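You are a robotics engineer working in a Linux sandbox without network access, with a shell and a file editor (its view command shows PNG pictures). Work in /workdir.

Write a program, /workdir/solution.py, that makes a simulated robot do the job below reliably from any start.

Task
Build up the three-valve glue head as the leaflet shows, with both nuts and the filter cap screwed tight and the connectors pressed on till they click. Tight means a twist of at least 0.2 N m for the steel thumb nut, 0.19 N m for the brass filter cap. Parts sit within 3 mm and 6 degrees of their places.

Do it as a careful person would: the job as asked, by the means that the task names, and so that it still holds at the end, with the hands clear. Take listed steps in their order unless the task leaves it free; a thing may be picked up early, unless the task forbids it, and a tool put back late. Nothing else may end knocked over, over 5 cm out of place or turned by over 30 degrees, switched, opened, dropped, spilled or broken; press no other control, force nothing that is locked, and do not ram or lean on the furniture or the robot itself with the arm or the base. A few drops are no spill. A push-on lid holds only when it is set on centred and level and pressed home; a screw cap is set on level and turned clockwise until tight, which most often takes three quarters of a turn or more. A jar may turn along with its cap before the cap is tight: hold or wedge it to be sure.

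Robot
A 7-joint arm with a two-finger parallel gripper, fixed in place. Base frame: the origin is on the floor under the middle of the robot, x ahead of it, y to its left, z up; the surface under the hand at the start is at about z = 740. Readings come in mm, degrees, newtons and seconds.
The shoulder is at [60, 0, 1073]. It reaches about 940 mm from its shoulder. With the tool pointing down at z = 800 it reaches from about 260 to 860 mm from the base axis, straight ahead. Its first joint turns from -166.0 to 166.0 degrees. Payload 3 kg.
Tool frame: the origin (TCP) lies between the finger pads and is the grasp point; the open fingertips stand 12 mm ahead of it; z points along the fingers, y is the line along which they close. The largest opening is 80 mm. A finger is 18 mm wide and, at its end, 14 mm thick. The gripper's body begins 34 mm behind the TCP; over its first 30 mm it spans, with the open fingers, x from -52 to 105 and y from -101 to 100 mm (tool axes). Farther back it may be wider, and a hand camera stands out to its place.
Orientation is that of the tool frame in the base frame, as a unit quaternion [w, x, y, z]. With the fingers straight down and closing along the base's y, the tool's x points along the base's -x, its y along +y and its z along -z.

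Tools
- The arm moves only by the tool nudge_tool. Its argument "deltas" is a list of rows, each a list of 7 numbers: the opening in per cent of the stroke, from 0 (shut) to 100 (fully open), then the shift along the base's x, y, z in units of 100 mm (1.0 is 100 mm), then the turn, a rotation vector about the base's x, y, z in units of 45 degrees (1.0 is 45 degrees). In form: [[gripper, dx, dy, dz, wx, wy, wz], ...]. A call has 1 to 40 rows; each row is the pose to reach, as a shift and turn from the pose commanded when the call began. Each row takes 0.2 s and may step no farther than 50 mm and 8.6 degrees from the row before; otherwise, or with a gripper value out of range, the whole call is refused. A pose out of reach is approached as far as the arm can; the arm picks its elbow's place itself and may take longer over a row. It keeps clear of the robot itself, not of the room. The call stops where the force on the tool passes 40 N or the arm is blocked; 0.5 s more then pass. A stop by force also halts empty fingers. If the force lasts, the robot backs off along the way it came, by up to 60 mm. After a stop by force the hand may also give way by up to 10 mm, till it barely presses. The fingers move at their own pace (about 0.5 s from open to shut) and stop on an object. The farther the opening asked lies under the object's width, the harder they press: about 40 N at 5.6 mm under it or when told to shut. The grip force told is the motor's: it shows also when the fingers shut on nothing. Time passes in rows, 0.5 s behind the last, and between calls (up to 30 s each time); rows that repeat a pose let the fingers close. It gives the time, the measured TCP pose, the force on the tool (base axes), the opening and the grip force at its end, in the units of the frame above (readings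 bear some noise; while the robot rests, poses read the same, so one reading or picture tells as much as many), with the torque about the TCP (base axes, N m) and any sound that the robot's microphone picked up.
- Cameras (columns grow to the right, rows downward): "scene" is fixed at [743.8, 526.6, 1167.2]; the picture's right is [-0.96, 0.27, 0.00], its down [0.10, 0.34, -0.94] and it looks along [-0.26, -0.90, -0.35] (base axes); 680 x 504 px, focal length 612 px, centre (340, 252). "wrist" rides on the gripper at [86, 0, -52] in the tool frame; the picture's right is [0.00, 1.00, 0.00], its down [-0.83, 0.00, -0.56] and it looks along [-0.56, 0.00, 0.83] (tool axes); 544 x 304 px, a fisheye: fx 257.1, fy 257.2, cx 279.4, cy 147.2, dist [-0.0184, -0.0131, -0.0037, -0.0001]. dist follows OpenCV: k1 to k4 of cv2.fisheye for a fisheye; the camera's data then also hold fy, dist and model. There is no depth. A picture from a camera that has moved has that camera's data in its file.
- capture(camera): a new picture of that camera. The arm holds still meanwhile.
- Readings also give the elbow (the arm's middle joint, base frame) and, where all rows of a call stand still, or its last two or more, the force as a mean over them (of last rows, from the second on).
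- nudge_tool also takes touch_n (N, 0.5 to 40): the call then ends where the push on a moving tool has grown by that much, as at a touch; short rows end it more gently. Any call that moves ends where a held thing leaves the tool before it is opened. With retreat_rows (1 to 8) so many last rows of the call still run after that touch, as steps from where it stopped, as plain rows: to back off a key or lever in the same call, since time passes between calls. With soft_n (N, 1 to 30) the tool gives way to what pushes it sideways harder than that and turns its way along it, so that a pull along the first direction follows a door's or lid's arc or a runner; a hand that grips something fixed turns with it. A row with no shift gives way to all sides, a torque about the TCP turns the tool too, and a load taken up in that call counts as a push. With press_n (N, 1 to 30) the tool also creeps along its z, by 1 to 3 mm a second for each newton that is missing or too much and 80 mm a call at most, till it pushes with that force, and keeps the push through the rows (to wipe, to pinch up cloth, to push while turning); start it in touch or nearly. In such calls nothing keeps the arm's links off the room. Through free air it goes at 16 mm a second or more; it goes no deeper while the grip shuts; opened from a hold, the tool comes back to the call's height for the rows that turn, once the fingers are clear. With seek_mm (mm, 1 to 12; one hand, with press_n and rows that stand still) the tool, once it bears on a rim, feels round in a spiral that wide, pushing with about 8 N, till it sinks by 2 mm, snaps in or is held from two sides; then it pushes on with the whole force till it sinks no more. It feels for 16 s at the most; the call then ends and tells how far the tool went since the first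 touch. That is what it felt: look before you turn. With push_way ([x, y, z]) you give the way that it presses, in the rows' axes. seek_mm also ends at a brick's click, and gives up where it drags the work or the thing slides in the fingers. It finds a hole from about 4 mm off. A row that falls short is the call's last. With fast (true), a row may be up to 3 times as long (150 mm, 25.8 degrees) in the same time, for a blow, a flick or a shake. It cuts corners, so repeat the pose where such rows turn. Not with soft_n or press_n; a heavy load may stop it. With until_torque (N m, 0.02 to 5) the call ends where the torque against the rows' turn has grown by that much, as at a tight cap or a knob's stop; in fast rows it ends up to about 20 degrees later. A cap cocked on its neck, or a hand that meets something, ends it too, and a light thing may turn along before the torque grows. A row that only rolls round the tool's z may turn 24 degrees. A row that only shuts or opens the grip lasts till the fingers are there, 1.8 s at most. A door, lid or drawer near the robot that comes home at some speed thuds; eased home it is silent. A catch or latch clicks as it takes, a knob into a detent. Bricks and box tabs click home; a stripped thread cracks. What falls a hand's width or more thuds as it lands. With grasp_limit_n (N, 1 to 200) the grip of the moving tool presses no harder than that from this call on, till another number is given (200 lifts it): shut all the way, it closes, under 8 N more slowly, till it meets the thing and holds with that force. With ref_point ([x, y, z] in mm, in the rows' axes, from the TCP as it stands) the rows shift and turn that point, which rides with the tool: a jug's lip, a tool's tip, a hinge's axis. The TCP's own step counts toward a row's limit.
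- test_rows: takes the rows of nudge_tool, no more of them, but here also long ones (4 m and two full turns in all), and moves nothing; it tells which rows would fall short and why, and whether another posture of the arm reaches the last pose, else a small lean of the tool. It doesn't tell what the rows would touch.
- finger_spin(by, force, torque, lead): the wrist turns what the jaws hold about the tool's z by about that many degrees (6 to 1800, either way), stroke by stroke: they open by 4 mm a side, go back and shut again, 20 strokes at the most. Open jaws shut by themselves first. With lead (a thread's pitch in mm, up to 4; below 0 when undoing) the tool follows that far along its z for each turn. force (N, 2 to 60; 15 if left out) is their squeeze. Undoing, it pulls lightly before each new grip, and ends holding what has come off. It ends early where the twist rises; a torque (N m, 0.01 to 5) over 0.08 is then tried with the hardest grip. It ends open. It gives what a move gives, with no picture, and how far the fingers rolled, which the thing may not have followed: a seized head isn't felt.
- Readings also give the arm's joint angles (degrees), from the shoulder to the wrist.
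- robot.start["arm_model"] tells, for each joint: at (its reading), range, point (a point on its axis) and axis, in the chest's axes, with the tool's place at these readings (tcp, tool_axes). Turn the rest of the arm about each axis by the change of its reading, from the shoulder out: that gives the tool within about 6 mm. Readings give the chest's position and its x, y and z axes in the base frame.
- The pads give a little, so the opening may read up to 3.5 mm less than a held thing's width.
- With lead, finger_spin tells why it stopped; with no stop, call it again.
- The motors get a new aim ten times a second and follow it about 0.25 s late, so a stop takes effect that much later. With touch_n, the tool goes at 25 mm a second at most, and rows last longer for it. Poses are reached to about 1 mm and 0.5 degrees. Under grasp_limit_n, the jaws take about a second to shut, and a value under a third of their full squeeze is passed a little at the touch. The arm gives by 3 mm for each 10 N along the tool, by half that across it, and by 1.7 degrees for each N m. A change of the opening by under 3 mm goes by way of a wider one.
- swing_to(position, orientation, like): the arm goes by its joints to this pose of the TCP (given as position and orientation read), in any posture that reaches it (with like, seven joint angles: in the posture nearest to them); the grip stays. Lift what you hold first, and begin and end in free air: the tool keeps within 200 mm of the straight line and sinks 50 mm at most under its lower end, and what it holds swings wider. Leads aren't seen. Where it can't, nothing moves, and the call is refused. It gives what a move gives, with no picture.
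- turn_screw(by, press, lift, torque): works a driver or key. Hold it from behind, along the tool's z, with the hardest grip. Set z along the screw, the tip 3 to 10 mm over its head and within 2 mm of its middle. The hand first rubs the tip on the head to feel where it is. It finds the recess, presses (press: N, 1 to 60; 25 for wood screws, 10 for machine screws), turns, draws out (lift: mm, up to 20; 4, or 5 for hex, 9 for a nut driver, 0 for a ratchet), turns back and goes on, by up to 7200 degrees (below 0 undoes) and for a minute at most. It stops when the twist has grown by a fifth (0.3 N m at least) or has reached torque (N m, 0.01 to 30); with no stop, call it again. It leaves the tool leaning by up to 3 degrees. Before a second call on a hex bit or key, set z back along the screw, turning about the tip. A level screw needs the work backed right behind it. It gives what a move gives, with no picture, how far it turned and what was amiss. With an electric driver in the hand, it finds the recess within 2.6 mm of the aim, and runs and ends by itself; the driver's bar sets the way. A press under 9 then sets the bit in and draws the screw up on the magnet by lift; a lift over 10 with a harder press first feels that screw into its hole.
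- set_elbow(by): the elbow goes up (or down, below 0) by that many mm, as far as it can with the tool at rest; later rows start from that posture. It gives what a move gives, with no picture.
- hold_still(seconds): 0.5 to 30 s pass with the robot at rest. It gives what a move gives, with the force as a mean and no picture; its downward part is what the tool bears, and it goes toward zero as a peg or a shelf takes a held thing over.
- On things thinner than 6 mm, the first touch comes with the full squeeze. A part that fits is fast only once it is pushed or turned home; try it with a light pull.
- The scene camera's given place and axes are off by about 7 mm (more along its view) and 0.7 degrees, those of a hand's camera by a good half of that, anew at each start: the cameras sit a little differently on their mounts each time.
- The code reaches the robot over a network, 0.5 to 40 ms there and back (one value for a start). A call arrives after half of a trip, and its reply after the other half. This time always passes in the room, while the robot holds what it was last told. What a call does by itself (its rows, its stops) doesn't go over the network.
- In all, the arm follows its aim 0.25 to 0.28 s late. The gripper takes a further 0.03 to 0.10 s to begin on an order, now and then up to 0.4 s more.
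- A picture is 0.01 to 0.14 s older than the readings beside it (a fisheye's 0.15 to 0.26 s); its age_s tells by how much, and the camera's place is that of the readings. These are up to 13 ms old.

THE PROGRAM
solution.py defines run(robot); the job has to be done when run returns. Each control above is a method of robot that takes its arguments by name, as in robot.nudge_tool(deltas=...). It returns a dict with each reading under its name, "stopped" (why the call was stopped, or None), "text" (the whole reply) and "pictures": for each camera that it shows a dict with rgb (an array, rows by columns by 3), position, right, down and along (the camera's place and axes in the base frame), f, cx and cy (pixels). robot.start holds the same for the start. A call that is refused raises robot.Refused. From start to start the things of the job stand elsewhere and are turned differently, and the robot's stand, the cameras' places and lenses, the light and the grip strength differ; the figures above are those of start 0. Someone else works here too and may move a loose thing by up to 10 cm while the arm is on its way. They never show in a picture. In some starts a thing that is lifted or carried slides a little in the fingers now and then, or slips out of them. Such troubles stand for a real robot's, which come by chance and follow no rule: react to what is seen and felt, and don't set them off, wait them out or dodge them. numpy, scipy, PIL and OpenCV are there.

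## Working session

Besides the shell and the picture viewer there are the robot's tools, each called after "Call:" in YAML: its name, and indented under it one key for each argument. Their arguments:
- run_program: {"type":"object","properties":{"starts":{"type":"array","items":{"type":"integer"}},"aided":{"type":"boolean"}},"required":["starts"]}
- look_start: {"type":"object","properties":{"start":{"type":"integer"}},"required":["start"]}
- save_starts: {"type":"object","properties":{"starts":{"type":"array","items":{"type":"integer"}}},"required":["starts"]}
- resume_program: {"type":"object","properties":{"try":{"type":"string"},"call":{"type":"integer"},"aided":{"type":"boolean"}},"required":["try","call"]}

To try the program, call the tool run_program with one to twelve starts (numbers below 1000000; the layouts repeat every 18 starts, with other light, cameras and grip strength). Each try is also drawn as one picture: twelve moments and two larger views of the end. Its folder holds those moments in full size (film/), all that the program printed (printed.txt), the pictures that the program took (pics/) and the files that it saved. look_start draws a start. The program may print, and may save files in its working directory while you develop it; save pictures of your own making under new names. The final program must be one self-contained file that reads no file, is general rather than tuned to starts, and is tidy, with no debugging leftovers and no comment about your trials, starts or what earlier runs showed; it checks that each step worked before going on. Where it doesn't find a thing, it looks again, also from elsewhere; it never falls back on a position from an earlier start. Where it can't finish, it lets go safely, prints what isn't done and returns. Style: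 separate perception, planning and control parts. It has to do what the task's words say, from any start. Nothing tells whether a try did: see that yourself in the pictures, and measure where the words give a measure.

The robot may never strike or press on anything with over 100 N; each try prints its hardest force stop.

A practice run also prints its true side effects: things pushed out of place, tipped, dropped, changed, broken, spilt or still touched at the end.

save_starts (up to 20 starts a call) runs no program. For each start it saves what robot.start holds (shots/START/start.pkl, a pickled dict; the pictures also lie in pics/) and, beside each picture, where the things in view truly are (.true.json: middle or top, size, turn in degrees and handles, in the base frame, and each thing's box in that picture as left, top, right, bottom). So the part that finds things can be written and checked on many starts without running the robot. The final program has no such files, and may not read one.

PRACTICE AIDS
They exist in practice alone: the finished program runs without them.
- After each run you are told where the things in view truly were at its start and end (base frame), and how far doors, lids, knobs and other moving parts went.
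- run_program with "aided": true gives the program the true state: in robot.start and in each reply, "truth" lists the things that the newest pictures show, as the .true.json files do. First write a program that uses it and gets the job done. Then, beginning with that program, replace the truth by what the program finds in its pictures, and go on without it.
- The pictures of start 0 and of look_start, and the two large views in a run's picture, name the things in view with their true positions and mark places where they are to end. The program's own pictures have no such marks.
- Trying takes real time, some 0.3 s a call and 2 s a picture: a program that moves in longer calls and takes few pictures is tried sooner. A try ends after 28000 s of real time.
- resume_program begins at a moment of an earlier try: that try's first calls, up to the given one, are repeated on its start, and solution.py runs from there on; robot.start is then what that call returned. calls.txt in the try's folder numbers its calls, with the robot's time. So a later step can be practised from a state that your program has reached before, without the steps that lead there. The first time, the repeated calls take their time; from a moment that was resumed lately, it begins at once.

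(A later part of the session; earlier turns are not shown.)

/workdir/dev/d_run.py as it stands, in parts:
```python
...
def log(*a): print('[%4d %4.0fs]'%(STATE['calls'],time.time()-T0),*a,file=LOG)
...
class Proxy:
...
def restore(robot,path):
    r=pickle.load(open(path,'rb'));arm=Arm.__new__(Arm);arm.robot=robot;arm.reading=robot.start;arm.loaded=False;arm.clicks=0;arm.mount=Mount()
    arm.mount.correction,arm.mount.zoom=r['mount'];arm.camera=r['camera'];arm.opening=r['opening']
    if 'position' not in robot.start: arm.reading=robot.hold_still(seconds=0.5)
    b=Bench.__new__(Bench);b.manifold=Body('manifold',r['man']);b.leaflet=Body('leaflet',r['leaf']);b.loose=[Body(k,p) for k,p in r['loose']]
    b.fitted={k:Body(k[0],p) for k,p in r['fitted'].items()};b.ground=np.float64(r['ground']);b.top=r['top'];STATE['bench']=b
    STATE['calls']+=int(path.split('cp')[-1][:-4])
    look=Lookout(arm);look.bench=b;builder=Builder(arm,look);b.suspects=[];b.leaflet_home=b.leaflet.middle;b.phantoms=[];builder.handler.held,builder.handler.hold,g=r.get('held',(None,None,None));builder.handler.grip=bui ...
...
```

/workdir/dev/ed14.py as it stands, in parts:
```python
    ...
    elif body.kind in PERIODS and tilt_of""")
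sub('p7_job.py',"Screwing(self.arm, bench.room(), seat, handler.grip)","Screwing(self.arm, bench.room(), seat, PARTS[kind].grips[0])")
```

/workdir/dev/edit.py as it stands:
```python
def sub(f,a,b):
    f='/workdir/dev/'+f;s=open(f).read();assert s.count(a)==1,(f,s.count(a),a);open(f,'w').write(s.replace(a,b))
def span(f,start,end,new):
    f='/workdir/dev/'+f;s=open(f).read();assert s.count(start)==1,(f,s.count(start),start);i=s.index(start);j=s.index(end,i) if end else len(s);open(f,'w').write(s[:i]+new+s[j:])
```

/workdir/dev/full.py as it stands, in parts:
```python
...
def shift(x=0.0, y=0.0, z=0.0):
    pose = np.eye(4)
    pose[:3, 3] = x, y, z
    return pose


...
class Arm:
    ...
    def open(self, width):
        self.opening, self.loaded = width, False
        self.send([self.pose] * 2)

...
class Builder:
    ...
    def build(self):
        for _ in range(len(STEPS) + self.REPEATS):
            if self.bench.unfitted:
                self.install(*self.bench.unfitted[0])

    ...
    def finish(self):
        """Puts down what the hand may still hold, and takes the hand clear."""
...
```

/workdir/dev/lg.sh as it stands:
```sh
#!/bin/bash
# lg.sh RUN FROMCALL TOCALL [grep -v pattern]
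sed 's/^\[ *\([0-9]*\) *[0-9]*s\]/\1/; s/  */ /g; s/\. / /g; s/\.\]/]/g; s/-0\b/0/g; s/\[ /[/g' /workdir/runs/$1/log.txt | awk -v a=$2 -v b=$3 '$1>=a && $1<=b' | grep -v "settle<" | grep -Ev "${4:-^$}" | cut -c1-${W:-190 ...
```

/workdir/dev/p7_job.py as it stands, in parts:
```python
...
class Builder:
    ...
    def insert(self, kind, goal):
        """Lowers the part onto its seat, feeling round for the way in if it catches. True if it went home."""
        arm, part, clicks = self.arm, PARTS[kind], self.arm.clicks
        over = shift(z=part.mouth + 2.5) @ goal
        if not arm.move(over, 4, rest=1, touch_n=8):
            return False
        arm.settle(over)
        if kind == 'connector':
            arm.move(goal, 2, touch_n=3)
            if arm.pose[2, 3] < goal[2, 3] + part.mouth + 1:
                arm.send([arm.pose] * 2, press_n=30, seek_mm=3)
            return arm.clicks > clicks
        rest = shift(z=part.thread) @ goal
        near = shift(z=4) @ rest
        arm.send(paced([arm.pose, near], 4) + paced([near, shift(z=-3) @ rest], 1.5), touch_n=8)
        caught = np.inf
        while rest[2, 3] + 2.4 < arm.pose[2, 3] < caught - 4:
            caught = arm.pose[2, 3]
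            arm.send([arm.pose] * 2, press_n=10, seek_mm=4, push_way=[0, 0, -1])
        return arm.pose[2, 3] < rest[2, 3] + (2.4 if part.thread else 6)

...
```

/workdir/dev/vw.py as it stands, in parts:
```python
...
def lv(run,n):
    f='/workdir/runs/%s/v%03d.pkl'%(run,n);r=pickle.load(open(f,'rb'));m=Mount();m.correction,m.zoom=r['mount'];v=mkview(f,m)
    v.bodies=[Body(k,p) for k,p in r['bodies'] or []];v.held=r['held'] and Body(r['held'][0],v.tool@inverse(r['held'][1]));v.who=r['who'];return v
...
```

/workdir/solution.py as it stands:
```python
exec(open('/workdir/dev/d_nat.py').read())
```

```bash
cd /workdir/dev; W=230 ./lg.sh 039_start95 268 290 "confirm review|view<sweep|follow<view|PERCHED"; ls /workdir/runs/039_start95/ /workdir/runs/039_start95/film | head -20 | tr '\n' ' '; python3 - <<'EOF'
__name__='x';exec(open('vw.py').read())
import pickle
for n in (46,47,48,49,50):
    v=lv('039_start95',n);print(n,v.who,[(t['name'][:22],t.get('middle')) for t in v.truth or [] if 'coil' in t['name']])
EOF
```

```text
268 open<take n2 p[211.3 -116.9 82.2] q3 22 q7 -99 F[0 0 0] Tz 0.02 w 50.3 g 0 t 389 
269 view v047 take
269 confirm take coil [213 -128 17] True 0.70(0.70) 0.22(0.43) 0.19(0.42) 0.42(0.64) truth-seen [0 0.7 0 ] tilt 0 dyaw 0
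270 approach<take n6 p[212.1 -114.6 36.3] q3 14 q7 -92 F[0 0 0] Tz 0.03 w 50.3 g 0 t 392 {'touch_n': 8} 
271 move<approach<take n3 p[212.6 -114.7 32.1] q3 13 q7 -92 F[0 0 -1] Tz 0.01 w 50.3 g 0 t 393 {'touch_n': 8} 
273 squeeze<take n2 p[212.4 -115.9 32.1] q3 14 q7 -92 F[0 0 0] Tz 0.01 w 34.0 g 30 t 395 {'grasp_limit_n': 35.0} 
274 move<rise<lift n3 p[212.8 -115.2 42.6] q3 16 q7 -94 F[1 0 -1] Tz 0.01 w 34.0 g 30 t 396 {'touch_n': 15} 
276 follow<travel<seat n19 p[-66.7 0.3 166.4] q3 32 q7 -61 F[0 1 1] Tz 0.01 w 41.7 g 0 t 401 
277 open<follow<travel<seat n2 p[-66.5 0 166.4] q3 32 q7 -62 F[0 0 0] Tz 0.04 w 41.7 g 0 t 402 heard: thud, thud
278 follow<travel<seat n4 p[-66.4 0 166.4] q3 32 q7 -61 F[0 0 0] Tz 0.01 w 0.3 g 23 t 403 
278 DROP coil [-66 0 166]
278 TROUBLE coil 0 let go on purpose
279 open<withdraw n2 p[-66.4 0 166.4] q3 32 q7 -61 F[0 0 0] Tz 0.01 w 8.4 g 0 t 404 
280 move<rise<withdraw n3 p[-67 0.2 191.1] q3 33 q7 -63 F[-1 0 0] Tz 0.01 w 8.4 g 0 t 406 
280 CHECKPOINT coil 0
281 raise_elbow<view<circle<seek n0 p[-67.1 0.2 191 ] q3 33 q7 -63 F[0 1 0] Tz 0.06 w 8.4 g 0 t 406 {'by': 200} out of reach, approached as far as the arm can: row 1
284 view v048 view<circle<seek
287 view v049 view<circle<seek
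288 raise_elbow<view<circle<seek n0 p[-54 6.3 192.7] q3 38 q7 -91 F[-1 0 0] Tz 0.02 w 10.2 g 0 t 412 {'by': 200} out of reach, approached as far as the arm can: row 1
/workdir/runs/039_start95/: calls.txt cp101.pkl cp123.pkl cp145.pkl cp167.pkl cp187.pkl cp214.pkl cp235.pkl cp265.pkl cp280.pkl cp363.pkl cp424.pkl cp497.pkl cp567.pkl cp57.pkl cp646.pkl cp716.pkl cp763.pkl cp78.pkl 46 inspect<seat [('black valve coil', None), ('black valve coil', None), ('black valve coil', None)]
47 take [('black valve coil', None), ('black valve coil', None), ('black valve coil', None)]
48 view<circle<seek [('black valve coil', None), ('black valve coil', None), ('black valve coil', None)]
49 view<circle<seek [('black valve coil', None), ('black valve coil', None), ('black valve coil', None)]
50 view<circle<seek [('black valve coil', None), ('black valve coil', None), ('black valve coil', None)]
```

```bash
cd /workdir/dev; for s in 91 93 94; do echo == $s; n=$(grep "DROP cap" /workdir/runs/039_start$s/log.txt | sed 's/^\[ *\([0-9]*\).*/\1/'); W=170 ./lg.sh 039_start$s $n 2000 | grep -E "PLAN|TROUBLE|DROP|candidates|confirm take|SHOVE"; done; n=$(grep -m1 "does not go" /workdir/runs/039_start96/log.txt | sed 's/^\[ *\([0-9]*\).*/\1/');  W=190 ./lg.sh 039_start96 $((n-14)) $((n+12)); n=$(grep -m1 "does not go" /workdir/runs/039_start94/log.txt | sed 's/^\[ *\([0-9]*\).*/\1/');  W=190 ./lg.sh 039_start94 $((n-10)) $((n+8))
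```

```text
== 91
906 DROP cap [324 -49 73]
906 TROUBLE cap 0 let go on purpose
917 candidates cap [('0.89', array([321., -49., 22]), 0), ('0.89', array([321., -49., 22]), 0), ('0.30', array([321., -49., 22]), 180), ('0.30', array([321., -49., 22]), 
917 PLAN cap at [321 -49 22] tilt 0: roll -46 lean 0 cant 0 op 56 c 0 -> roll -152 lean 0 cant 0 op 48 c 1 seat
921 confirm take cap [321 -49 22] True 0.74(0.58) 0.25(0.32) 
== 93
832 DROP cap [234 48 99]
832 TROUBLE cap 0 let go on purpose
843 candidates cap [('0.93', array([281., 69., 22]), 0), ('0.93', array([281., 69., 22]), 0), ('0.28', array([282., 70., 22]), 180), ('0.28', array([282., 70., 22]), 180)
843 PLAN cap at [281 69 22] tilt 0: roll -45 lean 0 cant 0 op 56 c 0 -> roll -138 lean 0 cant 0 op 48 c 3 seat
847 confirm take cap [281 69 22] True 0.82(0.63) 0.33(0.42) 
== 94
895 DROP cap [349 113 102]
895 TROUBLE cap 0 let go on purpose
906 candidates cap [('0.68', array([367., 154., 20]), 90), ('0.32', array([367., 153., 20]), 90), ('0.27', array([367., 152., 20]), 90), ('0.27', array([367., 153., 22]),
906 PLAN cap at [367 154 20] tilt 90: roll -195 lean 15 cant 0 op 55 c 57 -> roll -67 lean 55 cant 0 op 55 c 293 TABLE
911 confirm take cap [367 152 20] True 0.58(0.45) 0.16(0.22) 
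918 TROUBLE cap 0 the part slipped out of the fingers
930 candidates cap [('0.84', array([191., 80., 20]), 90), ('0.42', array([191., 82., 20]), 90), ('0.31', array([199., 80., 22]), 0), ('0.27', array([191., 82., 20]), 90)]
930 PLAN cap at [191 80 20] tilt 90: roll -4 lean 16 cant 5 op 56 c 33 -> roll -95 lean 55 cant 0 op 56 c 293 TABLE
936 confirm take cap [192 81 20] True 0.56(0.53) 0.27(0.28) 
958 candidates cap [('0.94', array([310., 44., 22]), 0), ('0.94', array([310., 44., 22]), 0), ('0.29', array([310., 44., 22]), 180), ('0.29', array([311., 45., 22]), 180)
958 PLAN cap at [310 44 22] tilt 0: roll -44 lean 0 cant 0 op 56 c 0 -> roll -147 lean 0 cant 0 op 48 c 2 seat
962 confirm take cap [310 44 22] True 0.77(0.59) 0.28(0.35) 
51 open<take n2 p[-244.8 4.7 64.5] q3 23 q7 -35 F[0 0 0] Tz 0.04 w 41.6 g 0 t 87 
52 view v017 take
52 confirm take seal [-245 5 4] True 0.87(0.81) truth-seen [0.4 0.1 0 ] tilt 0 dyaw 0
53 approach<take n6 p[-244.7 6.2 19.2] q3 21 q7 -34 F[0 0 0] Tz 0.02 w 41.6 g 0 t 90 {'touch_n': 8} 
54 move<approach<take n3 p[-247.1 5.3 16.2] q3 21 q7 -34 F[-1 0 0] Tz 0.03 w 41.6 g 0 t 91 {'touch_n': 8} 
57 squeeze<take n2 p[-246.4 5.8 15.4] q3 20 q7 -33 F[0 0 0] Tz 0.02 w 24.7 g 24 t 94 {'grasp_limit_n': 35.0} 
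58 move<rise<lift n3 p[-247.4 4.7 25.3] q3 21 q7 -33 F[-1 0 0] Tz 0.01 w 24.7 g 23 t 95 {'touch_n': 15} 
59 DROPS from 19
60 follow<follow<travel<seat n15 p[-66 0.2 99.2] q3 21 q7 -48 F[0 0 0] Tz 0.02 w 24.7 g 23 t 98 
61 follow<follow<travel<seat n3 p[-66.4 0 99 ] q3 21 q7 -48 F[0 0 0] Tz 0.02 w 24.7 g 23 t 100 
62 view v018 seat
62 slide seal None truth-seen [0.2 0 0.4] tilt 0 dyaw 0
63 move<insert<seat n5 p[-66.7 1 84.4] q3 20 q7 -47 F[-1 0 0] Tz 0.03 w 24.7 g 23 t 102 {'touch_n': 8} stopped in row 5: force changed by as much as was asked
64 unload<seat n3 p[-66.6 1 84.4] q3 20 q7 -47 F[0 0 0] Tz 0.01 w 24.7 g 23 t 103 
65 move<seat n3 p[-66.4 0 98.7] q3 21 q7 -48 F[0 0 0] Tz 0.01 w 24.7 g 23 t 104 
65 TROUBLE seal 0 it does not go onto its seat
65 CHECKPOINT seal 0
67 follow<follow<travel<seat n3 p[-66.7 0.2 98.4] q3 22 q7 -52 F[0 0 0] Tz 0.03 w 24.7 g 24 t 106 
68 follow<follow<travel<seat n3 p[-65.9 0.3 98.3] q3 22 q7 -52 F[0 1 0] Tz 0.01 w 24.7 g 23 t 107 
69 view v019 seat
69 slide seal None truth-seen [0.4 0.4 1.1] tilt 0 dyaw 0
70 move<insert<seat n5 p[-66 0.6 85.7] q3 21 q7 -51 F[0 1 0] Tz 0.00 w 24.7 g 23 t 109 {'touch_n': 8} 
73 insert<seat n8 p[-66.1 0.3 70.9] q3 20 q7 -50 F[0 0 0] Tz 0.01 w 24.7 g 24 t 113 {'touch_n': 8} stopped in row 8: force changed by as much as was asked
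74 unload<let_go<seat n3 p[-66 0.2 70.9] q3 20 q7 -50 F[0 0 0] Tz 0.00 w 24.7 g 23 t 114 
75 open<let_go<seat n2 p[-66 0.3 70.9] q3 20 q7 -50 F[0 0 0] Tz 0.00 w 33.6 g 0 t 115 
76 move<rise<let_go<seat n5 p[-66.7 0.5 120.6] q3 23 q7 -54 F[0 0 -1] Tz 0.02 w 33.6 g 0 t 117 
77 view v020 inspect<seat
77 refit on_seat<inspect<seat seal share 0.83 [0.3 0.2 0.2 0.1 0.3 0 ] truth-seen [0.6 0.2 0.2] tilt 0 dyaw 0
77 CHECKPOINT seal 1
77 PLAN seal at [-211 -113 4] tilt 0: roll -47 lean 0 cant 0 op 42 c 2 -> roll -38 lean 0 cant 0 op 34 c 55 seat
105 squeeze<take n2 p[-15.8 51.2 15.6] q3 -4 q7 -1 F[0 0 0] Tz 0.01 w 24.3 g 31 t 163 {'grasp_limit_n': 35.0} 
106 move<rise<lift n3 p[-15.8 50.6 25.4] q3 -4 q7 -1 F[0 0 0] Tz 0.01 w 24.3 g 31 t 164 {'touch_n': 15} 
108 follow<follow<travel<seat n16 p[67.7 3.5 149.4] q3 -11 q7 32 F[0 0 0] Tz 0.04 w 24.3 g 31 t 168 
109 follow<follow<travel<seat n6 p[66 -1.8 98 ] q3 -12 q7 29 F[0 0 0] Tz 0.01 w 24.3 g 30 t 170 
110 view v024 seat
110 slide seal None truth-seen [0.7 1.2 -2.4] tilt 0 dyaw 0
111 move<insert<seat n5 p[65 1 88.2] q3 -12 q7 28 F[0 0 1] Tz 0.04 w 24.3 g 31 t 173 {'touch_n': 8} stopped in row 5: force changed by as much as was asked
112 unload<seat n3 p[65 1 88.2] q3 -12 q7 28 F[0 0 0] Tz 0.03 w 24.3 g 31 t 174 
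113 move<seat n3 p[66.6 1.2 99.2] q3 -12 q7 28 F[-1 0 0] Tz 0.01 w 24.3 g 31 t 175 
113 TROUBLE seal 2 it does not go onto its seat
113 CHECKPOINT seal 2
115 follow<follow<travel<seat n11 p[67.1 0.5 97.1] q3 -13 q7 48 F[0 0 0] Tz 0.01 w 24.3 g 31 t 178 
116 follow<follow<travel<seat n3 p[65.9 1.4 98.3] q3 -12 q7 47 F[0 0 0] Tz 0.01 w 24.3 g 31 t 179 
117 view v025 seat
117 slide seal [0.1 0 1.9 0 4.5 0 ] truth-seen [0.6 0.7 -2.7] tilt 0 dyaw 0
117 TROUBLE seal 2 it has slid in the fingers
117 CHECKPOINT seal 2
119 follow<follow<travel<seat n5 p[67.4 0.2 101.6] q3 -15 q7 66 F[0 0 0] Tz 0.03 w 24.3 g 31 t 182 
120 follow<follow<travel<seat n3 p[66.1 0.6 100.4] q3 -15 q7 67 F[0 0 0] Tz 0.01 w 24.3 g 31 t 183 
121 view v026 seat
121 slide seal None truth-seen [0.1 0.8 -1 ] tilt 5 dyaw 0
```

```bash
cd /workdir/dev; python3 - <<'EOF'
from edit import *
sub('p7_job.py',"over = shift(z=part.mouth + 2.5) @ goal","over = shift(z=part.mouth + 4) @ goal")
EOF
cat x1.py; grep -n "def restore" -A22 d_run.py; ls /workdir/runs/038_start90/cp1[23]*.pkl /workdir/runs/038_start85/cp10*.pkl | sed 's/.*runs.//' | tr '\n' ' '; W=150 ./lg.sh 038_start90 1265 1290 | grep -E "DROP|CHECK|TROUBLE|PLAN"
```

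```text
exec(open('/workdir/dev/d_run.py').read())
def run(robot):
    B=restore(Proxy(robot),'/workdir/runs/028_start35/cp394.pkl');arm,h,b=B.arm,B.handler,B.bench
    M=b.manifold.pose
    def T(name): return [(np.round(local(t['centre']),1),t['tilt'],round(t['yaw'])) for t in STATE['truth'] if name in t['name']]
    for name,spot,top,move,lean,yaw,f in (('bar',(80,75),12,(0,40),0,90,5),('nut',(215,92),16,(40,0),0,90,4),('connector',(233,37),25,(40,-10),30,90,4),('cap',(153,171),43,(30,0),0,90,4)):
        opts=[M@shift(*spot,top)@turn(Z,yaw+k)@turn(Y,lean*s)@DOWN for k in (0,180) for s in (1,-1)]
        opts=[shift(*(p[:3,3]-apply(p,(9*np.sign(-p[2,0]) if lean else 0,0,12))))@p for p in opts]
        start=min(opts,key=lambda p:strain(p)+b.room().cramp(shift(z=8)@p,hand_points(2)))
        log(name,stance_of(start),strain(start),b.room().cramp(shift(z=8)@start,hand_points(2)))
        h.travel(Grasp(start,2),50);arm.open(2);arm.look();log(T(name))
        arm.move(shift(z=6)@start,10);arm.move(shift(z=-5)@start,1.5,touch_n=2)
        arm.move(shift(*M[:3,:2]@move)@arm.pose,4,press_n=f,push_way=[0,0,-1])
        arm.rise(60,rest=1);arm.look();log(T(name))
74:def restore(robot,path):
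75-    r=pickle.load(open(path,'rb'));arm=Arm.__new__(Arm);arm.robot=robot;arm.reading=robot.start;arm.loaded=False;arm.clicks=0;arm.mount=Mount()
76-    arm.mount.correction,arm.mount.zoom=r['mount'];arm.camera=r['camera'];arm.opening=r['opening']
77-    if 'position' not in robot.start: arm.reading=robot.hold_still(seconds=0.5)
78-    b=Bench.__new__(Bench);b.manifold=Body('manifold',r['man']);b.leaflet=Body('leaflet',r['leaf']);b.loose=[Body(k,p) for k,p in r['loose']]
79-    b.fitted={k:Body(k[0],p) for k,p in r['fitted'].items()};b.ground=np.float64(r['ground']);b.top=r['top'];STATE['bench']=b
80-    STATE['calls']+=int(path.split('cp')[-1][:-4])
81-    look=Lookout(arm);look.bench=b;builder=Builder(arm,look);b.suspects=[];b.leaflet_home=b.leaflet.middle;b.phantoms=[];builder.handler.held,builder.handler.hold,g=r.get('held',(None,None,None));builder.handler.grip=builder.handler.held and PARTS[builder.handler.held].grips[g];arm.loaded=bool(builder.handler.held);builder.handler.lost=r.get('lost') or (None if r.get('last_seen') is None else ([s for s in STEPS if s not in b.fitted][0][0],r['last_seen']));return builder
82-_run=run
83-def run(robot):
84-    try: _run(Proxy(robot))
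85-    except Exception: log(traceback.format_exc());raise
86-    finally: log('END','rss %d'%(resource.getrusage(0).ru_maxrss//1000))
038_start85/cp1013.pkl 038_start85/cp1049.pkl 038_start85/cp1078.pkl 038_start90/cp122.pkl 038_start90/cp1226.pkl 038_start90/cp1260.pkl 038_start90/cp1275.pkl 038_start90/cp1301.pkl 038_start90/cp1334.pkl 038_start90/cp1365.pkl 038_start90/cp1391.pkl 1273 DROP cap [132 -72 110]
1273 TROUBLE cap 0 let go on purpose
1275 CHECKPOINT cap 0
1287 PLAN cap at [172 -191 22] tilt 0: roll -46 lean 0 cant 0 op 56 c 4 -> roll -152 lean 0 cant 0 op 48 c 1 seat
```

```bash
cd /workdir/dev; cat > x2.py <<'EOF'
exec(open('/workdir/dev/d_run.py').read())
def run(robot):
    B=restore(Proxy(robot),open('/workdir/dev/resume.txt').read().strip());STATE['builder']=B
    try: B.build()
    except Exception as e: print('Giving up',e);log(traceback.format_exc())
    B.finish();print('left',B.bench.unfitted)
EOF
echo /workdir/runs/038_start90/cp1275.pkl > resume.txt; echo "exec(open('/workdir/dev/x2.py').read())" > ../solution.py; sed -n 1273,1278p /workdir/runs/038_start90/calls.txt | cut -c1-150
```

```text
1273 1879.2 s nudge_tool
1274 1880.1 s nudge_tool
1275 1882.1 s nudge_tool
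1276 1882.9 s set_elbow
1277 1883.0 s test_rows
1278 1885.4 s nudge_tool
```

Call:
resume_program:
  try: "038_start90"
  call: 1275
  aided: true

```text
start 90: the program ran to its end; ended at 2191 s after 214 calls; force stops 0; side effects: none; picture: runs/040_start90/film.png
truly, at the start (base frame, mm): small blue seal middle [692.0, -70.0, 744.0], turned 132.0 degrees; plunger needle middle [780.0, -203.0, 769.0], turned -127.0 degrees; core tube middle [529.0, -101.0, 766.0], turned 118.0 degrees; black valve coil middle [258.0, -564.0, 757.0], turned 138.0 degrees; small blue seal middle [612.0, -310.0, 744.0], turned -180.0 degrees; plunger needle middle [752.0, -239.0, 769.0], turned -127.0 degrees; core tube middle [684.0, -208.0, 766.0], turned 31.0 degrees; black valve coil middle [283.0, -696.0, 757.0], turned 52.0 degrees; small blue seal middle [742.0, -37.0, 744.0], turned 156.0 degrees; plunger needle middle [725.0, -274.0, 769.0], turned -127.0 degrees; core tube middle [422.0, -202.0, 766.0], turned -174.0 degrees; black valve coil middle [100.0, -513.0, 757.0], turned 112.0 degrees; red clamp bar middle [615.0, -411.0, 745.0], turned -141.0 degrees; short filter screen middle [409.0, -290.0, 763.0], turned -26.0 degrees; grey connector middle [443.0, -589.0, 752.0], turned 120.0 degrees; grey connector middle [207.0, -543.0, 752.0], turned -24.0 degrees
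truly, at the end (base frame, mm): small blue seal middle [543.0, -292.0, 800.0], turned 139.0 degrees; core tube middle [542.0, -292.0, 829.0], turned 97.0 degrees; black valve coil middle [533.0, -283.0, 827.0], turned -134.0 degrees; black valve coil middle [441.0, -375.0, 827.0], turned -134.0 degrees; black valve coil middle [487.0, -329.0, 827.0], turned -135.0 degrees; red clamp bar middle [496.0, -338.0, 849.0], turned -135.0 degrees; grey connector middle [471.0, -313.0, 832.0], turned -135.0 degrees; grey connector middle [517.0, -267.0, 832.0], turned -134.0 degrees; grey connector middle [425.0, -359.0, 832.0], turned -134.0 degrees; steel thumb nut middle [473.0, -361.0, 861.0], turned 25.0 degrees; steel thumb nut middle [519.0, -315.0, 861.0], turned -15.0 degrees; brass filter cap middle [403.0, -431.0, 817.0], turned -166.0 degrees; leaflet middle [671.0, -631.0, 873.0], turned -136.0 degrees
filter cap: the part slipped out of the fingers
left []
```

```bash
cd /workdir/dev; W=200 ./lg.sh 040_start90 0 3000 | grep -E "PLAN|TROUBLE|DROP|candidates|confirm take|SHOVE|set_down|squeeze<take|heard"
```

```text
1301 candidates cap [('0.78', array([172., -189., 22]), 180), ('0.78', array([172., -189., 22]), 180), ('0.51', array([173., -189., 22]), 0), ('0.51', array([173., -189., 22]), 0)]
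1301 PLAN cap at [172 -189 22] tilt 180: roll -92 lean 35 cant 0 op 55 c 49 -> roll 95 lean 55 cant 0 op 55 c 385 TABLE
1306 confirm take cap [173 -189 22] True 0.55(0.46) 0.31(0.42) 
1309 squeeze<take n2 p[175.9 -189.4 35.9] q3 28 q7 -152 F[0 0 0] Tz 0.01 w 39.3 g 34 t 1923 {'grasp_limit_n': 35.0} 
1312 follow<travel<set_down n27 p[184.8 -186 99.3] q3 25 q7 -130 F[1 0 0] Tz 0.03 w 0.0 g 27 t 1933 stopped in row 9: the held thing left the tool
1312 TROUBLE cap 0 the part slipped out of the fingers
1325 candidates cap [('0.69', array([163., -204., 22]), 180), ('0.69', array([163., -204., 22]), 180), ('0.41', array([162., -204., 22]), 0), ('0.41', array([162., -204., 22]), 0)]
1325 PLAN cap at [163 -204 22] tilt 180: roll -96 lean 35 cant 0 op 55 c 50 -> roll 95 lean 55 cant 0 op 55 c 385 TABLE
1330 confirm take cap [163 -205 22] True 0.57(0.47) 0.31(0.43) 
1333 squeeze<take n2 p[166.7 -205.6 35.5] q3 -18 q7 -164 F[0 0 0] Tz 0.01 w 39.5 g 35 t 1964 {'grasp_limit_n': 35.0} 
1336 follow<travel<set_down n26 p[241.4 -162.6 99.6] q3 -31 q7 -8 F[0 0 -2] Tz 0.03 w 39.5 g 35 t 1977 
1337 follow<travel<set_down n6 p[254.5 -154.8 84.6] q3 -32 q7 20 F[0 0 -1] Tz 0.01 w 39.5 g 35 t 1979 
1338 follow<travel<set_down n5 p[254.6 -155.9 53.3] q3 -30 q7 17 F[0 0 -2] Tz 0.01 w 39.5 g 35 t 1980 
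1339 approach<set_down n4 p[256.3 -154.4 28.5] q3 -28 q7 14 F[-1 0 -2] Tz 0.01 w 39.5 g 35 t 1982 {'touch_n': 8} 
1340 move<approach<set_down n3 p[254.7 -154.7 24.2] q3 -28 q7 14 F[0 1 2] Tz 0.05 w 39.5 g 35 t 1983 {'touch_n': 8} 
1341 unload<let_go<set_down n3 p[254.8 -154.8 24.2] q3 -28 q7 14 F[0 1 3] Tz 0.01 w 39.5 g 35 t 1984 
1342 open<let_go<set_down n2 p[254.8 -154.8 24.2] q3 -28 q7 14 F[0 0 0] Tz 0.01 w 55.3 g 0 t 1986 
1343 move<rise<let_go<set_down n5 p[256.8 -155.2 74.2] q3 -31 q7 19 F[1 0 0] Tz 0.01 w 55.3 g 0 t 1988 
1353 candidates cap [('0.74', array([242., -148., 20]), 90), ('0.39', array([245., -150., 20]), 90), ('0.34', array([244., -148., 22]), 0), ('0.34', array([244., -148., 22]), 0)]
1353 PLAN cap at [242 -148 20] tilt 90: roll -81 lean 40 cant 0 op 56 c 28 -> roll -86 lean 40 cant 0 op 56 c 257 TABLE
1359 confirm take cap [243 -148 20] True 0.65(0.52) 0.29(0.37) 
1362 squeeze<take n2 p[227.6 -138.8 24.7] q3 -40 q7 -44 F[0 0 0] Tz 0.00 w 39.3 g 35 t 2017 {'grasp_limit_n': 35.0} 
1365 follow<travel<set_down n22 p[259.9 -161.2 72.3] q3 -22 q7 -153 F[0 0 -2] Tz 0.02 w 39.3 g 35 t 2023 
1366 approach<set_down n4 p[259.9 -159.6 48.3] q3 -21 q7 -156 F[0 0 -2] Tz 0.03 w 39.3 g 35 t 2025 {'touch_n': 8} 
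1367 move<approach<set_down n3 p[260.8 -159.8 42.7] q3 -21 q7 -157 F[1 0 -1] Tz 0.01 w 39.3 g 35 t 2026 {'touch_n': 8} 
1370 unload<let_go<set_down n3 p[260.3 -160.1 43.3] q3 -21 q7 -158 F[0 0 -2] Tz 0.01 w 39.3 g 35 t 2029 
1371 open<let_go<set_down n2 p[260.3 -160.1 43.4] q3 -21 q7 -158 F[0 0 0] Tz 0.00 w 56.5 g 0 t 2030 
1372 move<rise<let_go<set_down n5 p[259.9 -160.4 93.4] q3 -23 q7 -151 F[0 0 -1] Tz 0.01 w 56.5 g 0 t 2032 
1381 candidates cap [('0.86', array([263., -160., 22]), 0), ('0.86', array([263., -160., 22]), 0), ('0.27', array([264., -161., 22]), 0), ('0.27', array([264., -161., 22]), 180)]
1381 PLAN cap at [263 -160 22] tilt 0: roll -47 lean 0 cant 0 op 56 c 1 -> roll -152 lean 0 cant 0 op 48 c 1 seat
1385 confirm take cap [263 -161 22] True 0.90(0.70) 0.34(0.43) 
1388 squeeze<take n2 p[262.4 -160.3 42 ] q3 -21 q7 -67 F[0 0 2] Tz 0.00 w 39.7 g 35 t 2054 {'grasp_limit_n': 35.0} 
```

```bash
cd /workdir/dev; echo '{"seed":3,"first":[0,3,3,6,12],"p":0.4,"fails":3}' > nat.json; echo "exec(open('/workdir/dev/d_nat.py').read())" > ../solution.py
```

```text
(no output)
```

Call:
run_program:
  starts: [97,98,99,100,101,102,103]
  aided: true

```text
start 97: the program ran to its end; ended at 2612 s after 1688 calls; force stops 0; side effects: none; picture: runs/041_start97/film.png
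truly, at the start (base frame, mm): small blue seal middle [503.0, 70.0, 744.0], turned 107.0 degrees; plunger needle middle [563.0, 399.0, 769.0], turned -67.0 degrees; core tube middle [765.0, 407.0, 766.0], turned -110.0 degrees; black valve coil middle [470.0, -88.0, 757.0], turned -121.0 degrees; small blue seal middle [704.0, 112.0, 744.0], turned -47.0 degrees; plunger needle middle [580.0, 357.0, 769.0], turned -67.0 degrees; core tube middle [417.0, 107.0, 766.0], turned -2.0 degrees; black valve coil middle [605.0, -371.0, 757.0], turned -57.0 degrees; small blue seal middle [488.0, 265.0, 744.0], turned 15.0 degrees; plunger needle middle [598.0, 316.0, 769.0], turned -67.0 degrees; core tube middle [604.0, 496.0, 766.0], turned 147.0 degrees; black valve coil middle [723.0, -25.0, 757.0], turned 162.0 degrees; red clamp bar middle [449.0, 5.0, 745.0], turned -10.0 degrees; short filter screen middle [653.0, 134.0, 763.0], turned -171.0 degrees; grey connector middle [644.0, -115.0, 752.0], turned -91.0 degrees; grey connector middle [679.0, -256.0, 752.0], turned 133.0 degrees
truly, at the end (base frame, mm): black valve coil middle [576.0, 176.0, 827.0], turned -90.0 degrees; black valve coil middle [578.0, 46.0, 827.0], turned -89.0 degrees; small blue seal middle [590.0, 177.0, 800.0], turned 21.0 degrees; core tube middle [590.0, 177.0, 829.0], turned 131.0 degrees; black valve coil middle [576.0, 111.0, 827.0], turned -90.0 degrees; red clamp bar middle [589.0, 111.0, 849.0], turned 90.0 degrees; grey connector middle [553.0, 176.0, 832.0], turned -90.0 degrees; grey connector middle [553.0, 111.0, 832.0], turned -90.0 degrees; grey connector middle [555.0, 46.0, 832.0], turned -88.0 degrees; steel thumb nut middle [590.0, 80.0, 861.0], turned 55.0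 degrees; steel thumb nut middle [590.0, 145.0, 861.0], turned 94.0 degrees; brass filter cap middle [590.0, -20.0, 817.0], turned 45.0 degrees; leaflet middle [875.0, 73.0, 873.0], turned -90.0 degrees
seal 2: let go on purpose
seal 2: it is not to be seen where it was
seal 3: let go on purpose
plunger needle 1: let go on purpose
plunger needle 3: let go on purpose
core tube 1: let go on purpose
core tube 2: let go on purpose
valve coil 1: let go on purpose
valve coil 2: let go on purpose
valve coil 3: let go on purpose
valve coil 3: it has slid in the fingers
clamp bar: let go on purpose
thumb nut 2: it does not go onto its seat
thumb nut 2: it does not go onto its seat
thumb nut 2: it does not go onto its seat
thumb nut 2: it does not go onto its seat
connector 3: let go on purpose
filter screen: let go on purpose
filter screen: it has slid in the fingers
filter cap: let go on purpose
filter cap: the hand cannot get there
The glue head is built up.

start 98: the program ran to its end; ended at 1648 s after 1142 calls; force stops 0; side effects: none; picture: runs/041_start98/film.png
truly, at the start (base frame, mm): small blue seal middle [516.0, -94.0, 744.0], turned -5.0 degrees; plunger needle middle [644.0, 252.0, 769.0], turned -101.0 degrees; core tube middle [879.0, 229.0, 766.0], turned -170.0 degrees; black valve coil middle [488.0, -255.0, 757.0], turned 62.0 degrees; small blue seal middle [557.0, 155.0, 744.0], turned 113.0 degrees; plunger needle middle [636.0, 208.0, 769.0], turned -101.0 degrees; core tube middle [762.0, -10.0, 766.0], turned 33.0 degrees; black valve coil middle [774.0, -326.0, 757.0], turned -77.0 degrees; small blue seal middle [441.0, 236.0, 744.0], turned 116.0 degrees; plunger needle middle [627.0, 164.0, 769.0], turned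 -101.0 degrees; core tube middle [356.0, 47.0, 766.0], turned -2.0 degrees; black valve coil middle [572.0, -386.0, 757.0], turned 144.0 degrees; red clamp bar middle [722.0, 113.0, 745.0], turned -92.0 degrees; short filter screen middle [561.0, -280.0, 763.0], turned 25.0 degrees; grey connector middle [638.0, -416.0, 752.0], turned -63.0 degrees; grey connector middle [827.0, -390.0, 752.0], turned -92.0 degrees
truly, at the end (base frame, mm): small blue seal middle [590.0, -103.0, 800.0], turned 21.0 degrees; black valve coil middle [576.0, 28.0, 827.0], turned -91.0 degrees; small blue seal middle [590.0, -38.0, 800.0], turned 108.0 degrees; core tube middle [590.0, 27.0, 829.0], turned 37.0 degrees; black valve coil middle [576.0, -38.0, 827.0], turned -90.0 degrees; small blue seal middle [590.0, 27.0, 800.0], turned 106.0 degrees; black valve coil middle [577.0, -103.0, 827.0], turned -91.0 degrees; red clamp bar middle [590.0, -39.0, 849.0], turned -90.0 degrees; grey connector middle [553.0, 28.0, 832.0], turned -91.0 degrees; grey connector middle [554.0, -103.0, 832.0], turned -91.0 degrees; grey connector middle [553.0, -38.0, 832.0], turned -90.0 degrees; steel thumb nut middle [590.0, -6.0, 861.0], turned -65.0 degrees; steel thumb nut middle [590.0, -71.0, 861.0], turned -115.0 degrees; brass filter cap middle [590.0, -170.0, 817.0], turned 165.0 degrees; leaflet middle [912.0, -25.0, 873.0], turned -90.0 degrees
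core tube 2: let go on purpose
valve coil 1: let go on purpose
valve coil 3: let go on purpose
connector 1: let go on purpose
connector 2: let go on purpose
filter screen: the part slipped out of the fingers
filter cap: let go on purpose
filter cap: the part slipped out of the fingers
The glue head is built up.

start 99: the program ran to its end; ended at 3516 s after 2171 calls; force stops 0; side effects: none; picture: runs/041_start99/film.png
truly, at the start (base frame, mm): small blue seal middle [426.0, 292.0, 744.0], turned 148.0 degrees; plunger needle middle [588.0, 329.0, 769.0], turned -82.0 degrees; core tube middle [663.0, 78.0, 766.0], turned -101.0 degrees; black valve coil middle [378.0, -81.0, 757.0], turned -129.0 degrees; small blue seal middle [695.0, 373.0, 744.0], turned -151.0 degrees; plunger needle middle [594.0, 284.0, 769.0], turned -82.0 degrees; core tube middle [485.0, 209.0, 766.0], turned -103.0 degrees; black valve coil middle [475.0, -138.0, 757.0], turned -90.0 degrees; small blue seal middle [445.0, 54.0, 744.0], turned 180.0 degrees; plunger needle middle [601.0, 240.0, 769.0], turned -82.0 degrees; core tube middle [703.0, 294.0, 766.0], turned 77.0 degrees; black valve coil middle [605.0, -230.0, 757.0], turned 69.0 degrees; red clamp bar middle [710.0, -108.0, 745.0], turned 83.0 degrees; short filter screen middle [542.0, -46.0, 763.0], turned 160.0 degrees; grey connector middle [656.0, -95.0, 752.0], turned 90.0 degrees; grey connector middle [417.0, -264.0, 752.0], turned -55.0 degrees
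truly, at the end (base frame, mm): small blue seal middle [590.0, 77.0, 800.0], turned 139.0 degrees; black valve coil middle [576.0, 77.0, 827.0], turned -90.0 degrees; core tube middle [590.0, 76.0, 829.0], turned -122.0 degrees; black valve coil middle [577.0, -54.0, 827.0], turned -91.0 degrees; black valve coil middle [577.0, 11.0, 827.0], turned -89.0 degrees; red clamp bar middle [590.0, 11.0, 849.0], turned 89.0 degrees; grey connector middle [554.0, 11.0, 832.0], turned -90.0 degrees; grey connector middle [553.0, 77.0, 832.0], turned -90.0 degrees; grey connector middle [554.0, -54.0, 832.0], turned -91.0 degrees; steel thumb nut middle [590.0, 45.0, 861.0], turned -62.0 degrees; steel thumb nut middle [590.0, -20.0, 861.0], turned -130.0 degrees; brass filter cap middle [590.0, -120.0, 817.0], turned -121.0 degrees; leaflet middle [874.0, -84.0, 873.0], turned -85.0 degrees
plunger needle 2: let go on purpose
plunger needle 3: let go on purpose
plunger needle 3: it is not to be seen where it was
core tube 1: let go on purpose
valve coil 2: let go on purpose
valve coil 3: let go on purpose
valve coil 3: the part slipped out of the fingers
thumb nut 2: let go on purpose
connector 1: let go on purpose
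connector 1: it has slid in the fingers
connector 3: let go on purpose
filter screen: let go on purpose
The glue head is built up.

start 100: the program ran to its end; ended at 4471 s after 2521 calls; force stops 1, the hardest at 40 N; side effects: none; picture: runs/041_start100/film.png
truly, at the start (base frame, mm): small blue seal middle [466.0, 154.0, 744.0], turned 49.0 degrees; plunger needle middle [696.0, 226.0, 769.0], turned -95.0 degrees; core tube middle [797.0, 317.0, 766.0], turned 46.0 degrees; black valve coil middle [541.0, -225.0, 757.0], turned -18.0 degrees; small blue seal middle [572.0, 297.0, 744.0], turned 174.0 degrees; plunger needle middle [693.0, 181.0, 769.0], turned -95.0 degrees; core tube middle [671.0, 6.0, 766.0], turned -164.0 degrees; black valve coil middle [648.0, -434.0, 757.0], turned 98.0 degrees; small blue seal middle [753.0, 114.0, 744.0], turned -44.0 degrees; plunger needle middle [689.0, 137.0, 769.0], turned -95.0 degrees; core tube middle [480.0, 415.0, 766.0], turned -11.0 degrees; black valve coil middle [884.0, -259.0, 757.0], turned -165.0 degrees; red clamp bar middle [713.0, -150.0, 745.0], turned 117.0 degrees; short filter screen middle [517.0, -8.0, 763.0], turned 144.0 degrees; grey connector middle [604.0, -294.0, 752.0], turned 166.0 degrees; grey connector middle [742.0, 8.0, 752.0], turned 158.0 degrees
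truly, at the end (base frame, mm): black valve coil middle [577.0, 76.0, 827.0], turned -90.0 degrees; small blue seal middle [590.0, 77.0, 800.0], turned 168.0 degrees; black valve coil middle [576.0, -53.0, 827.0], turned -90.0 degrees; black valve coil middle [576.0, 12.0, 827.0], turned -90.0 degrees; red clamp bar middle [590.0, 12.0, 849.0], turned 90.0 degrees; grey connector middle [553.0, 12.0, 832.0], turned -90.0 degrees; grey connector middle [553.0, -53.0, 832.0], turned -89.0 degrees; grey connector middle [554.0, 76.0, 832.0], turned -89.0 degrees; steel thumb nut middle [590.0, 45.0, 861.0], turned 92.0 degrees; steel thumb nut middle [590.0, -20.0, 861.0], turned -97.0 degrees; brass filter cap middle [590.0, -120.0, 817.0], turned 116.0 degrees; leaflet middle [910.0, 16.0, 873.0], turned -91.0 degrees; needle holder middle [701.0, 183.0, 754.0], turned -87.0 degrees
seal 3: the part slipped out of the fingers
plunger needle 1: let go on purpose
plunger needle 2: let go on purpose
plunger needle 2: it has slid in the fingers
plunger needle 2: it is not to be seen on its seat
plunger needle 2: it is not to be seen where it was
plunger needle 2: it has slid in the fingers
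plunger needle 3: let go on purpose
valve coil 1: let go on purpose
valve coil 1: it has slid in the fingers
valve coil 2: the hand cannot get there
valve coil 2: let go on purpose
valve coil 3: the part slipped out of the fingers
thumb nut 1: let go on purpose
connector 1: let go on purpose
filter screen: let go on purpose
filter cap: let go on purpose
The glue head is built up.

start 101: the program ran to its end; ended at 1927 s after 1203 calls; force stops 1, the hardest at 40 N; side effects: none; picture: runs/041_start101/film.png
truly, at the start (base frame, mm): small blue seal middle [897.0, 131.0, 744.0], turned 98.0 degrees; plunger needle middle [622.0, 232.0, 769.0], turned -113.0 degrees; core tube middle [744.0, 37.0, 766.0], turned 74.0 degrees; black valve coil middle [361.0, -352.0, 757.0], turned -89.0 degrees; small blue seal middle [419.0, 137.0, 744.0], turned -132.0 degrees; plunger needle middle [605.0, 191.0, 769.0], turned -113.0 degrees; core tube middle [717.0, -83.0, 766.0], turned 179.0 degrees; black valve coil middle [470.0, -254.0, 757.0], turned -91.0 degrees; small blue seal middle [780.0, 113.0, 744.0], turned 134.0 degrees; plunger needle middle [587.0, 149.0, 769.0], turned -113.0 degrees; core tube middle [500.0, -191.0, 766.0], turned -82.0 degrees; black valve coil middle [626.0, -579.0, 757.0], turned -129.0 degrees; red clamp bar middle [708.0, 225.0, 745.0], turned 111.0 degrees; short filter screen middle [489.0, -72.0, 763.0], turned 151.0 degrees; grey connector middle [646.0, 73.0, 752.0], turned 180.0 degrees; grey connector middle [743.0, -184.0, 752.0], turned 56.0 degrees
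truly, at the end (base frame, mm): core tube middle [591.0, -88.0, 829.0], turned 69.0 degrees; black valve coil middle [577.0, -151.0, 827.0], turned -90.0 degrees; core tube middle [590.0, -22.0, 829.0], turned -177.0 degrees; black valve coil middle [577.0, -22.0, 827.0], turned -89.0 degrees; small blue seal middle [590.0, -23.0, 800.0], turned 144.0 degrees; core tube middle [590.0, -152.0, 829.0], turned -62.0 degrees; black valve coil middle [577.0, -88.0, 827.0], turned -90.0 degrees; red clamp bar middle [662.0, -108.0, 786.0], turned -177.0 degrees; short filter screen middle [458.0, -54.0, 751.0], turned -107.0 degrees; grey connector middle [647.0, 83.0, 752.0], turned 162.0 degrees; grey connector middle [743.0, -184.0, 752.0], turned 56.0 degrees; grey connector middle [567.0, -390.0, 752.0], turned 10.0 degrees; steel thumb nut middle [809.0, -465.0, 747.0], turned -57.0 degrees; steel thumb nut middle [856.0, -375.0, 747.0], turned -79.0 degrees; brass filter cap middle [697.0, -374.0, 761.0], turned -12.0 degrees; leaflet middle [924.0, -129.0, 873.0], turned -91.0 degrees
plunger needle 1: let go on purpose
valve coil 1: let go on purpose
clamp bar: let go on purpose
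clamp bar: it is not to be made out in the fingers
clamp bar: the part slipped out of the fingers
clamp bar: the hand cannot get round it as it lies
clamp bar: none is in sight
Giving up: rehearsal ended.
Not fitted: clamp bar, thumb nut 1, thumb nut 2, connector 1, connector 2, connector 3, filter screen, filter cap.

start 102: the program ran to its end; ended at 373 s after 254 calls; force stops 0; side effects: none; picture: runs/041_start102/film.png
truly, at the start (base frame, mm): small blue seal middle [785.0, -258.0, 744.0], turned -169.0 degrees; plunger needle middle [709.0, -128.0, 769.0], turned -98.0 degrees; core tube middle [728.0, -37.0, 766.0], turned -30.0 degrees; black valve coil middle [495.0, -434.0, 757.0], turned 108.0 degrees; small blue seal middle [544.0, -155.0, 744.0], turned -10.0 degrees; plunger needle middle [703.0, -173.0, 769.0], turned -98.0 degrees; core tube middle [494.0, -88.0, 766.0], turned -66.0 degrees; black valve coil middle [313.0, -634.0, 757.0], turned -87.0 degrees; small blue seal middle [842.0, -355.0, 744.0], turned -96.0 degrees; plunger needle middle [697.0, -217.0, 769.0], turned -98.0 degrees; core tube middle [423.0, -171.0, 766.0], turned -118.0 degrees; black valve coil middle [201.0, -535.0, 757.0], turned -14.0 degrees; red clamp bar middle [639.0, -393.0, 745.0], turned -127.0 degrees; short filter screen middle [583.0, -498.0, 763.0], turned 127.0 degrees; grey connector middle [411.0, -582.0, 752.0], turned -76.0 degrees; grey connector middle [351.0, -751.0, 752.0], turned 172.0 degrees
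truly, at the end (base frame, mm): small blue seal middle [496.0, -338.0, 800.0], turned 170.0 degrees; plunger needle middle [709.0, -128.0, 769.0], turned -98.0 degrees; core tube middle [728.0, -37.0, 766.0], turned -30.0 degrees; black valve coil middle [495.0, -434.0, 757.0], turned 108.0 degrees; small blue seal middle [543.0, -292.0, 800.0], turned -6.0 degrees; plunger needle middle [703.0, -173.0, 769.0], turned -98.0 degrees; core tube middle [494.0, -88.0, 766.0], turned -66.0 degrees; black valve coil middle [313.0, -634.0, 757.0], turned -87.0 degrees; small blue seal middle [1041.0, -5.0, 753.0], turned -133.0 degrees; plunger needle middle [697.0, -217.0, 769.0], turned -98.0 degrees; core tube middle [423.0, -171.0, 766.0], turned -118.0 degrees; black valve coil middle [201.0, -535.0, 757.0], turned -14.0 degrees; red clamp bar middle [639.0, -393.0, 745.0], turned -127.0 degrees; short filter screen middle [583.0, -498.0, 763.0], turned 127.0 degrees; grey connector middle [411.0, -582.0, 752.0], turned -76.0 degrees; grey connector middle [351.0, -751.0, 752.0], turned 172.0 degrees
seal 3: let go on purpose
seal 3: none is in sight
seal 3: none is in sight
Giving up: rehearsal ended.
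Not fitted: seal 3, plunger needle 1, plunger needle 2, plunger needle 3, core tube 1, core tube 2, core tube 3, valve coil 1, valve coil 2, valve coil 3, clamp bar, thumb nut 1, thumb nut 2, connector 1, connector 2, connector 3, filter screen, filter cap.

start 103: the program ran to its end; ended at 1029 s after 684 calls; force stops 0; side effects: none; picture: runs/041_start103/film.png
truly, at the start (base frame, mm): small blue seal middle [542.0, 321.0, 744.0], turned 63.0 degrees; plunger needle middle [723.0, 401.0, 769.0], turned -88.0 degrees; core tube middle [642.0, 34.0, 766.0], turned 9.0 degrees; black valve coil middle [779.0, -245.0, 757.0], turned -140.0 degrees; small blue seal middle [509.0, 441.0, 744.0], turned 112.0 degrees; plunger needle middle [725.0, 356.0, 769.0], turned -88.0 degrees; core tube middle [458.0, 166.0, 766.0], turned 10.0 degrees; black valve coil middle [475.0, 46.0, 757.0], turned 1.0 degrees; small blue seal middle [514.0, 195.0, 744.0], turned 145.0 degrees; plunger needle middle [727.0, 311.0, 769.0], turned -88.0 degrees; core tube middle [669.0, 305.0, 766.0], turned 91.0 degrees; black valve coil middle [613.0, -141.0, 757.0], turned -132.0 degrees; red clamp bar middle [714.0, 105.0, 745.0], turned 87.0 degrees; short filter screen middle [667.0, -253.0, 763.0], turned 95.0 degrees; grey connector middle [645.0, -306.0, 752.0], turned -17.0 degrees; grey connector middle [534.0, -218.0, 752.0], turned -106.0 degrees
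truly, at the end (base frame, mm): small blue seal middle [590.0, 111.0, 800.0], turned 33.0 degrees; core tube middle [590.0, 111.0, 829.0], turned 97.0 degrees; black valve coil middle [577.0, 177.0, 827.0], turned -91.0 degrees; small blue seal middle [590.0, 178.0, 800.0], turned 102.0 degrees; core tube middle [590.0, 177.0, 829.0], turned 9.0 degrees; black valve coil middle [578.0, 48.0, 827.0], turned -90.0 degrees; small blue seal middle [590.0, 47.0, 800.0], turned -78.0 degrees; black valve coil middle [577.0, 111.0, 827.0], turned -91.0 degrees; red clamp bar middle [590.0, 111.0, 849.0], turned 90.0 degrees; short filter screen middle [667.0, -253.0, 763.0], turned 95.0 degrees; grey connector middle [645.0, -306.0, 752.0], turned -17.0 degrees; grey connector middle [534.0, -218.0, 752.0], turned -106.0 degrees; grey connector middle [614.0, -241.0, 752.0], turned 172.0 degrees; steel thumb nut middle [827.0, 488.0, 754.0], turned 66.0 degrees; steel thumb nut middle [590.0, 145.0, 861.0], turned -49.0 degrees; brass filter cap middle [663.0, -17.0, 761.0], turned 143.0 degrees
core tube 1: let go on purpose
core tube 2: let go on purpose
thumb nut 2: let go on purpose
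thumb nut 2: the hand cannot get round it as it lies
thumb nut 2: the hand cannot get round it as it lies
Giving up: rehearsal ended.
Not fitted: thumb nut 2, connector 1, connector 2, connector 3, filter screen, filter cap.
```

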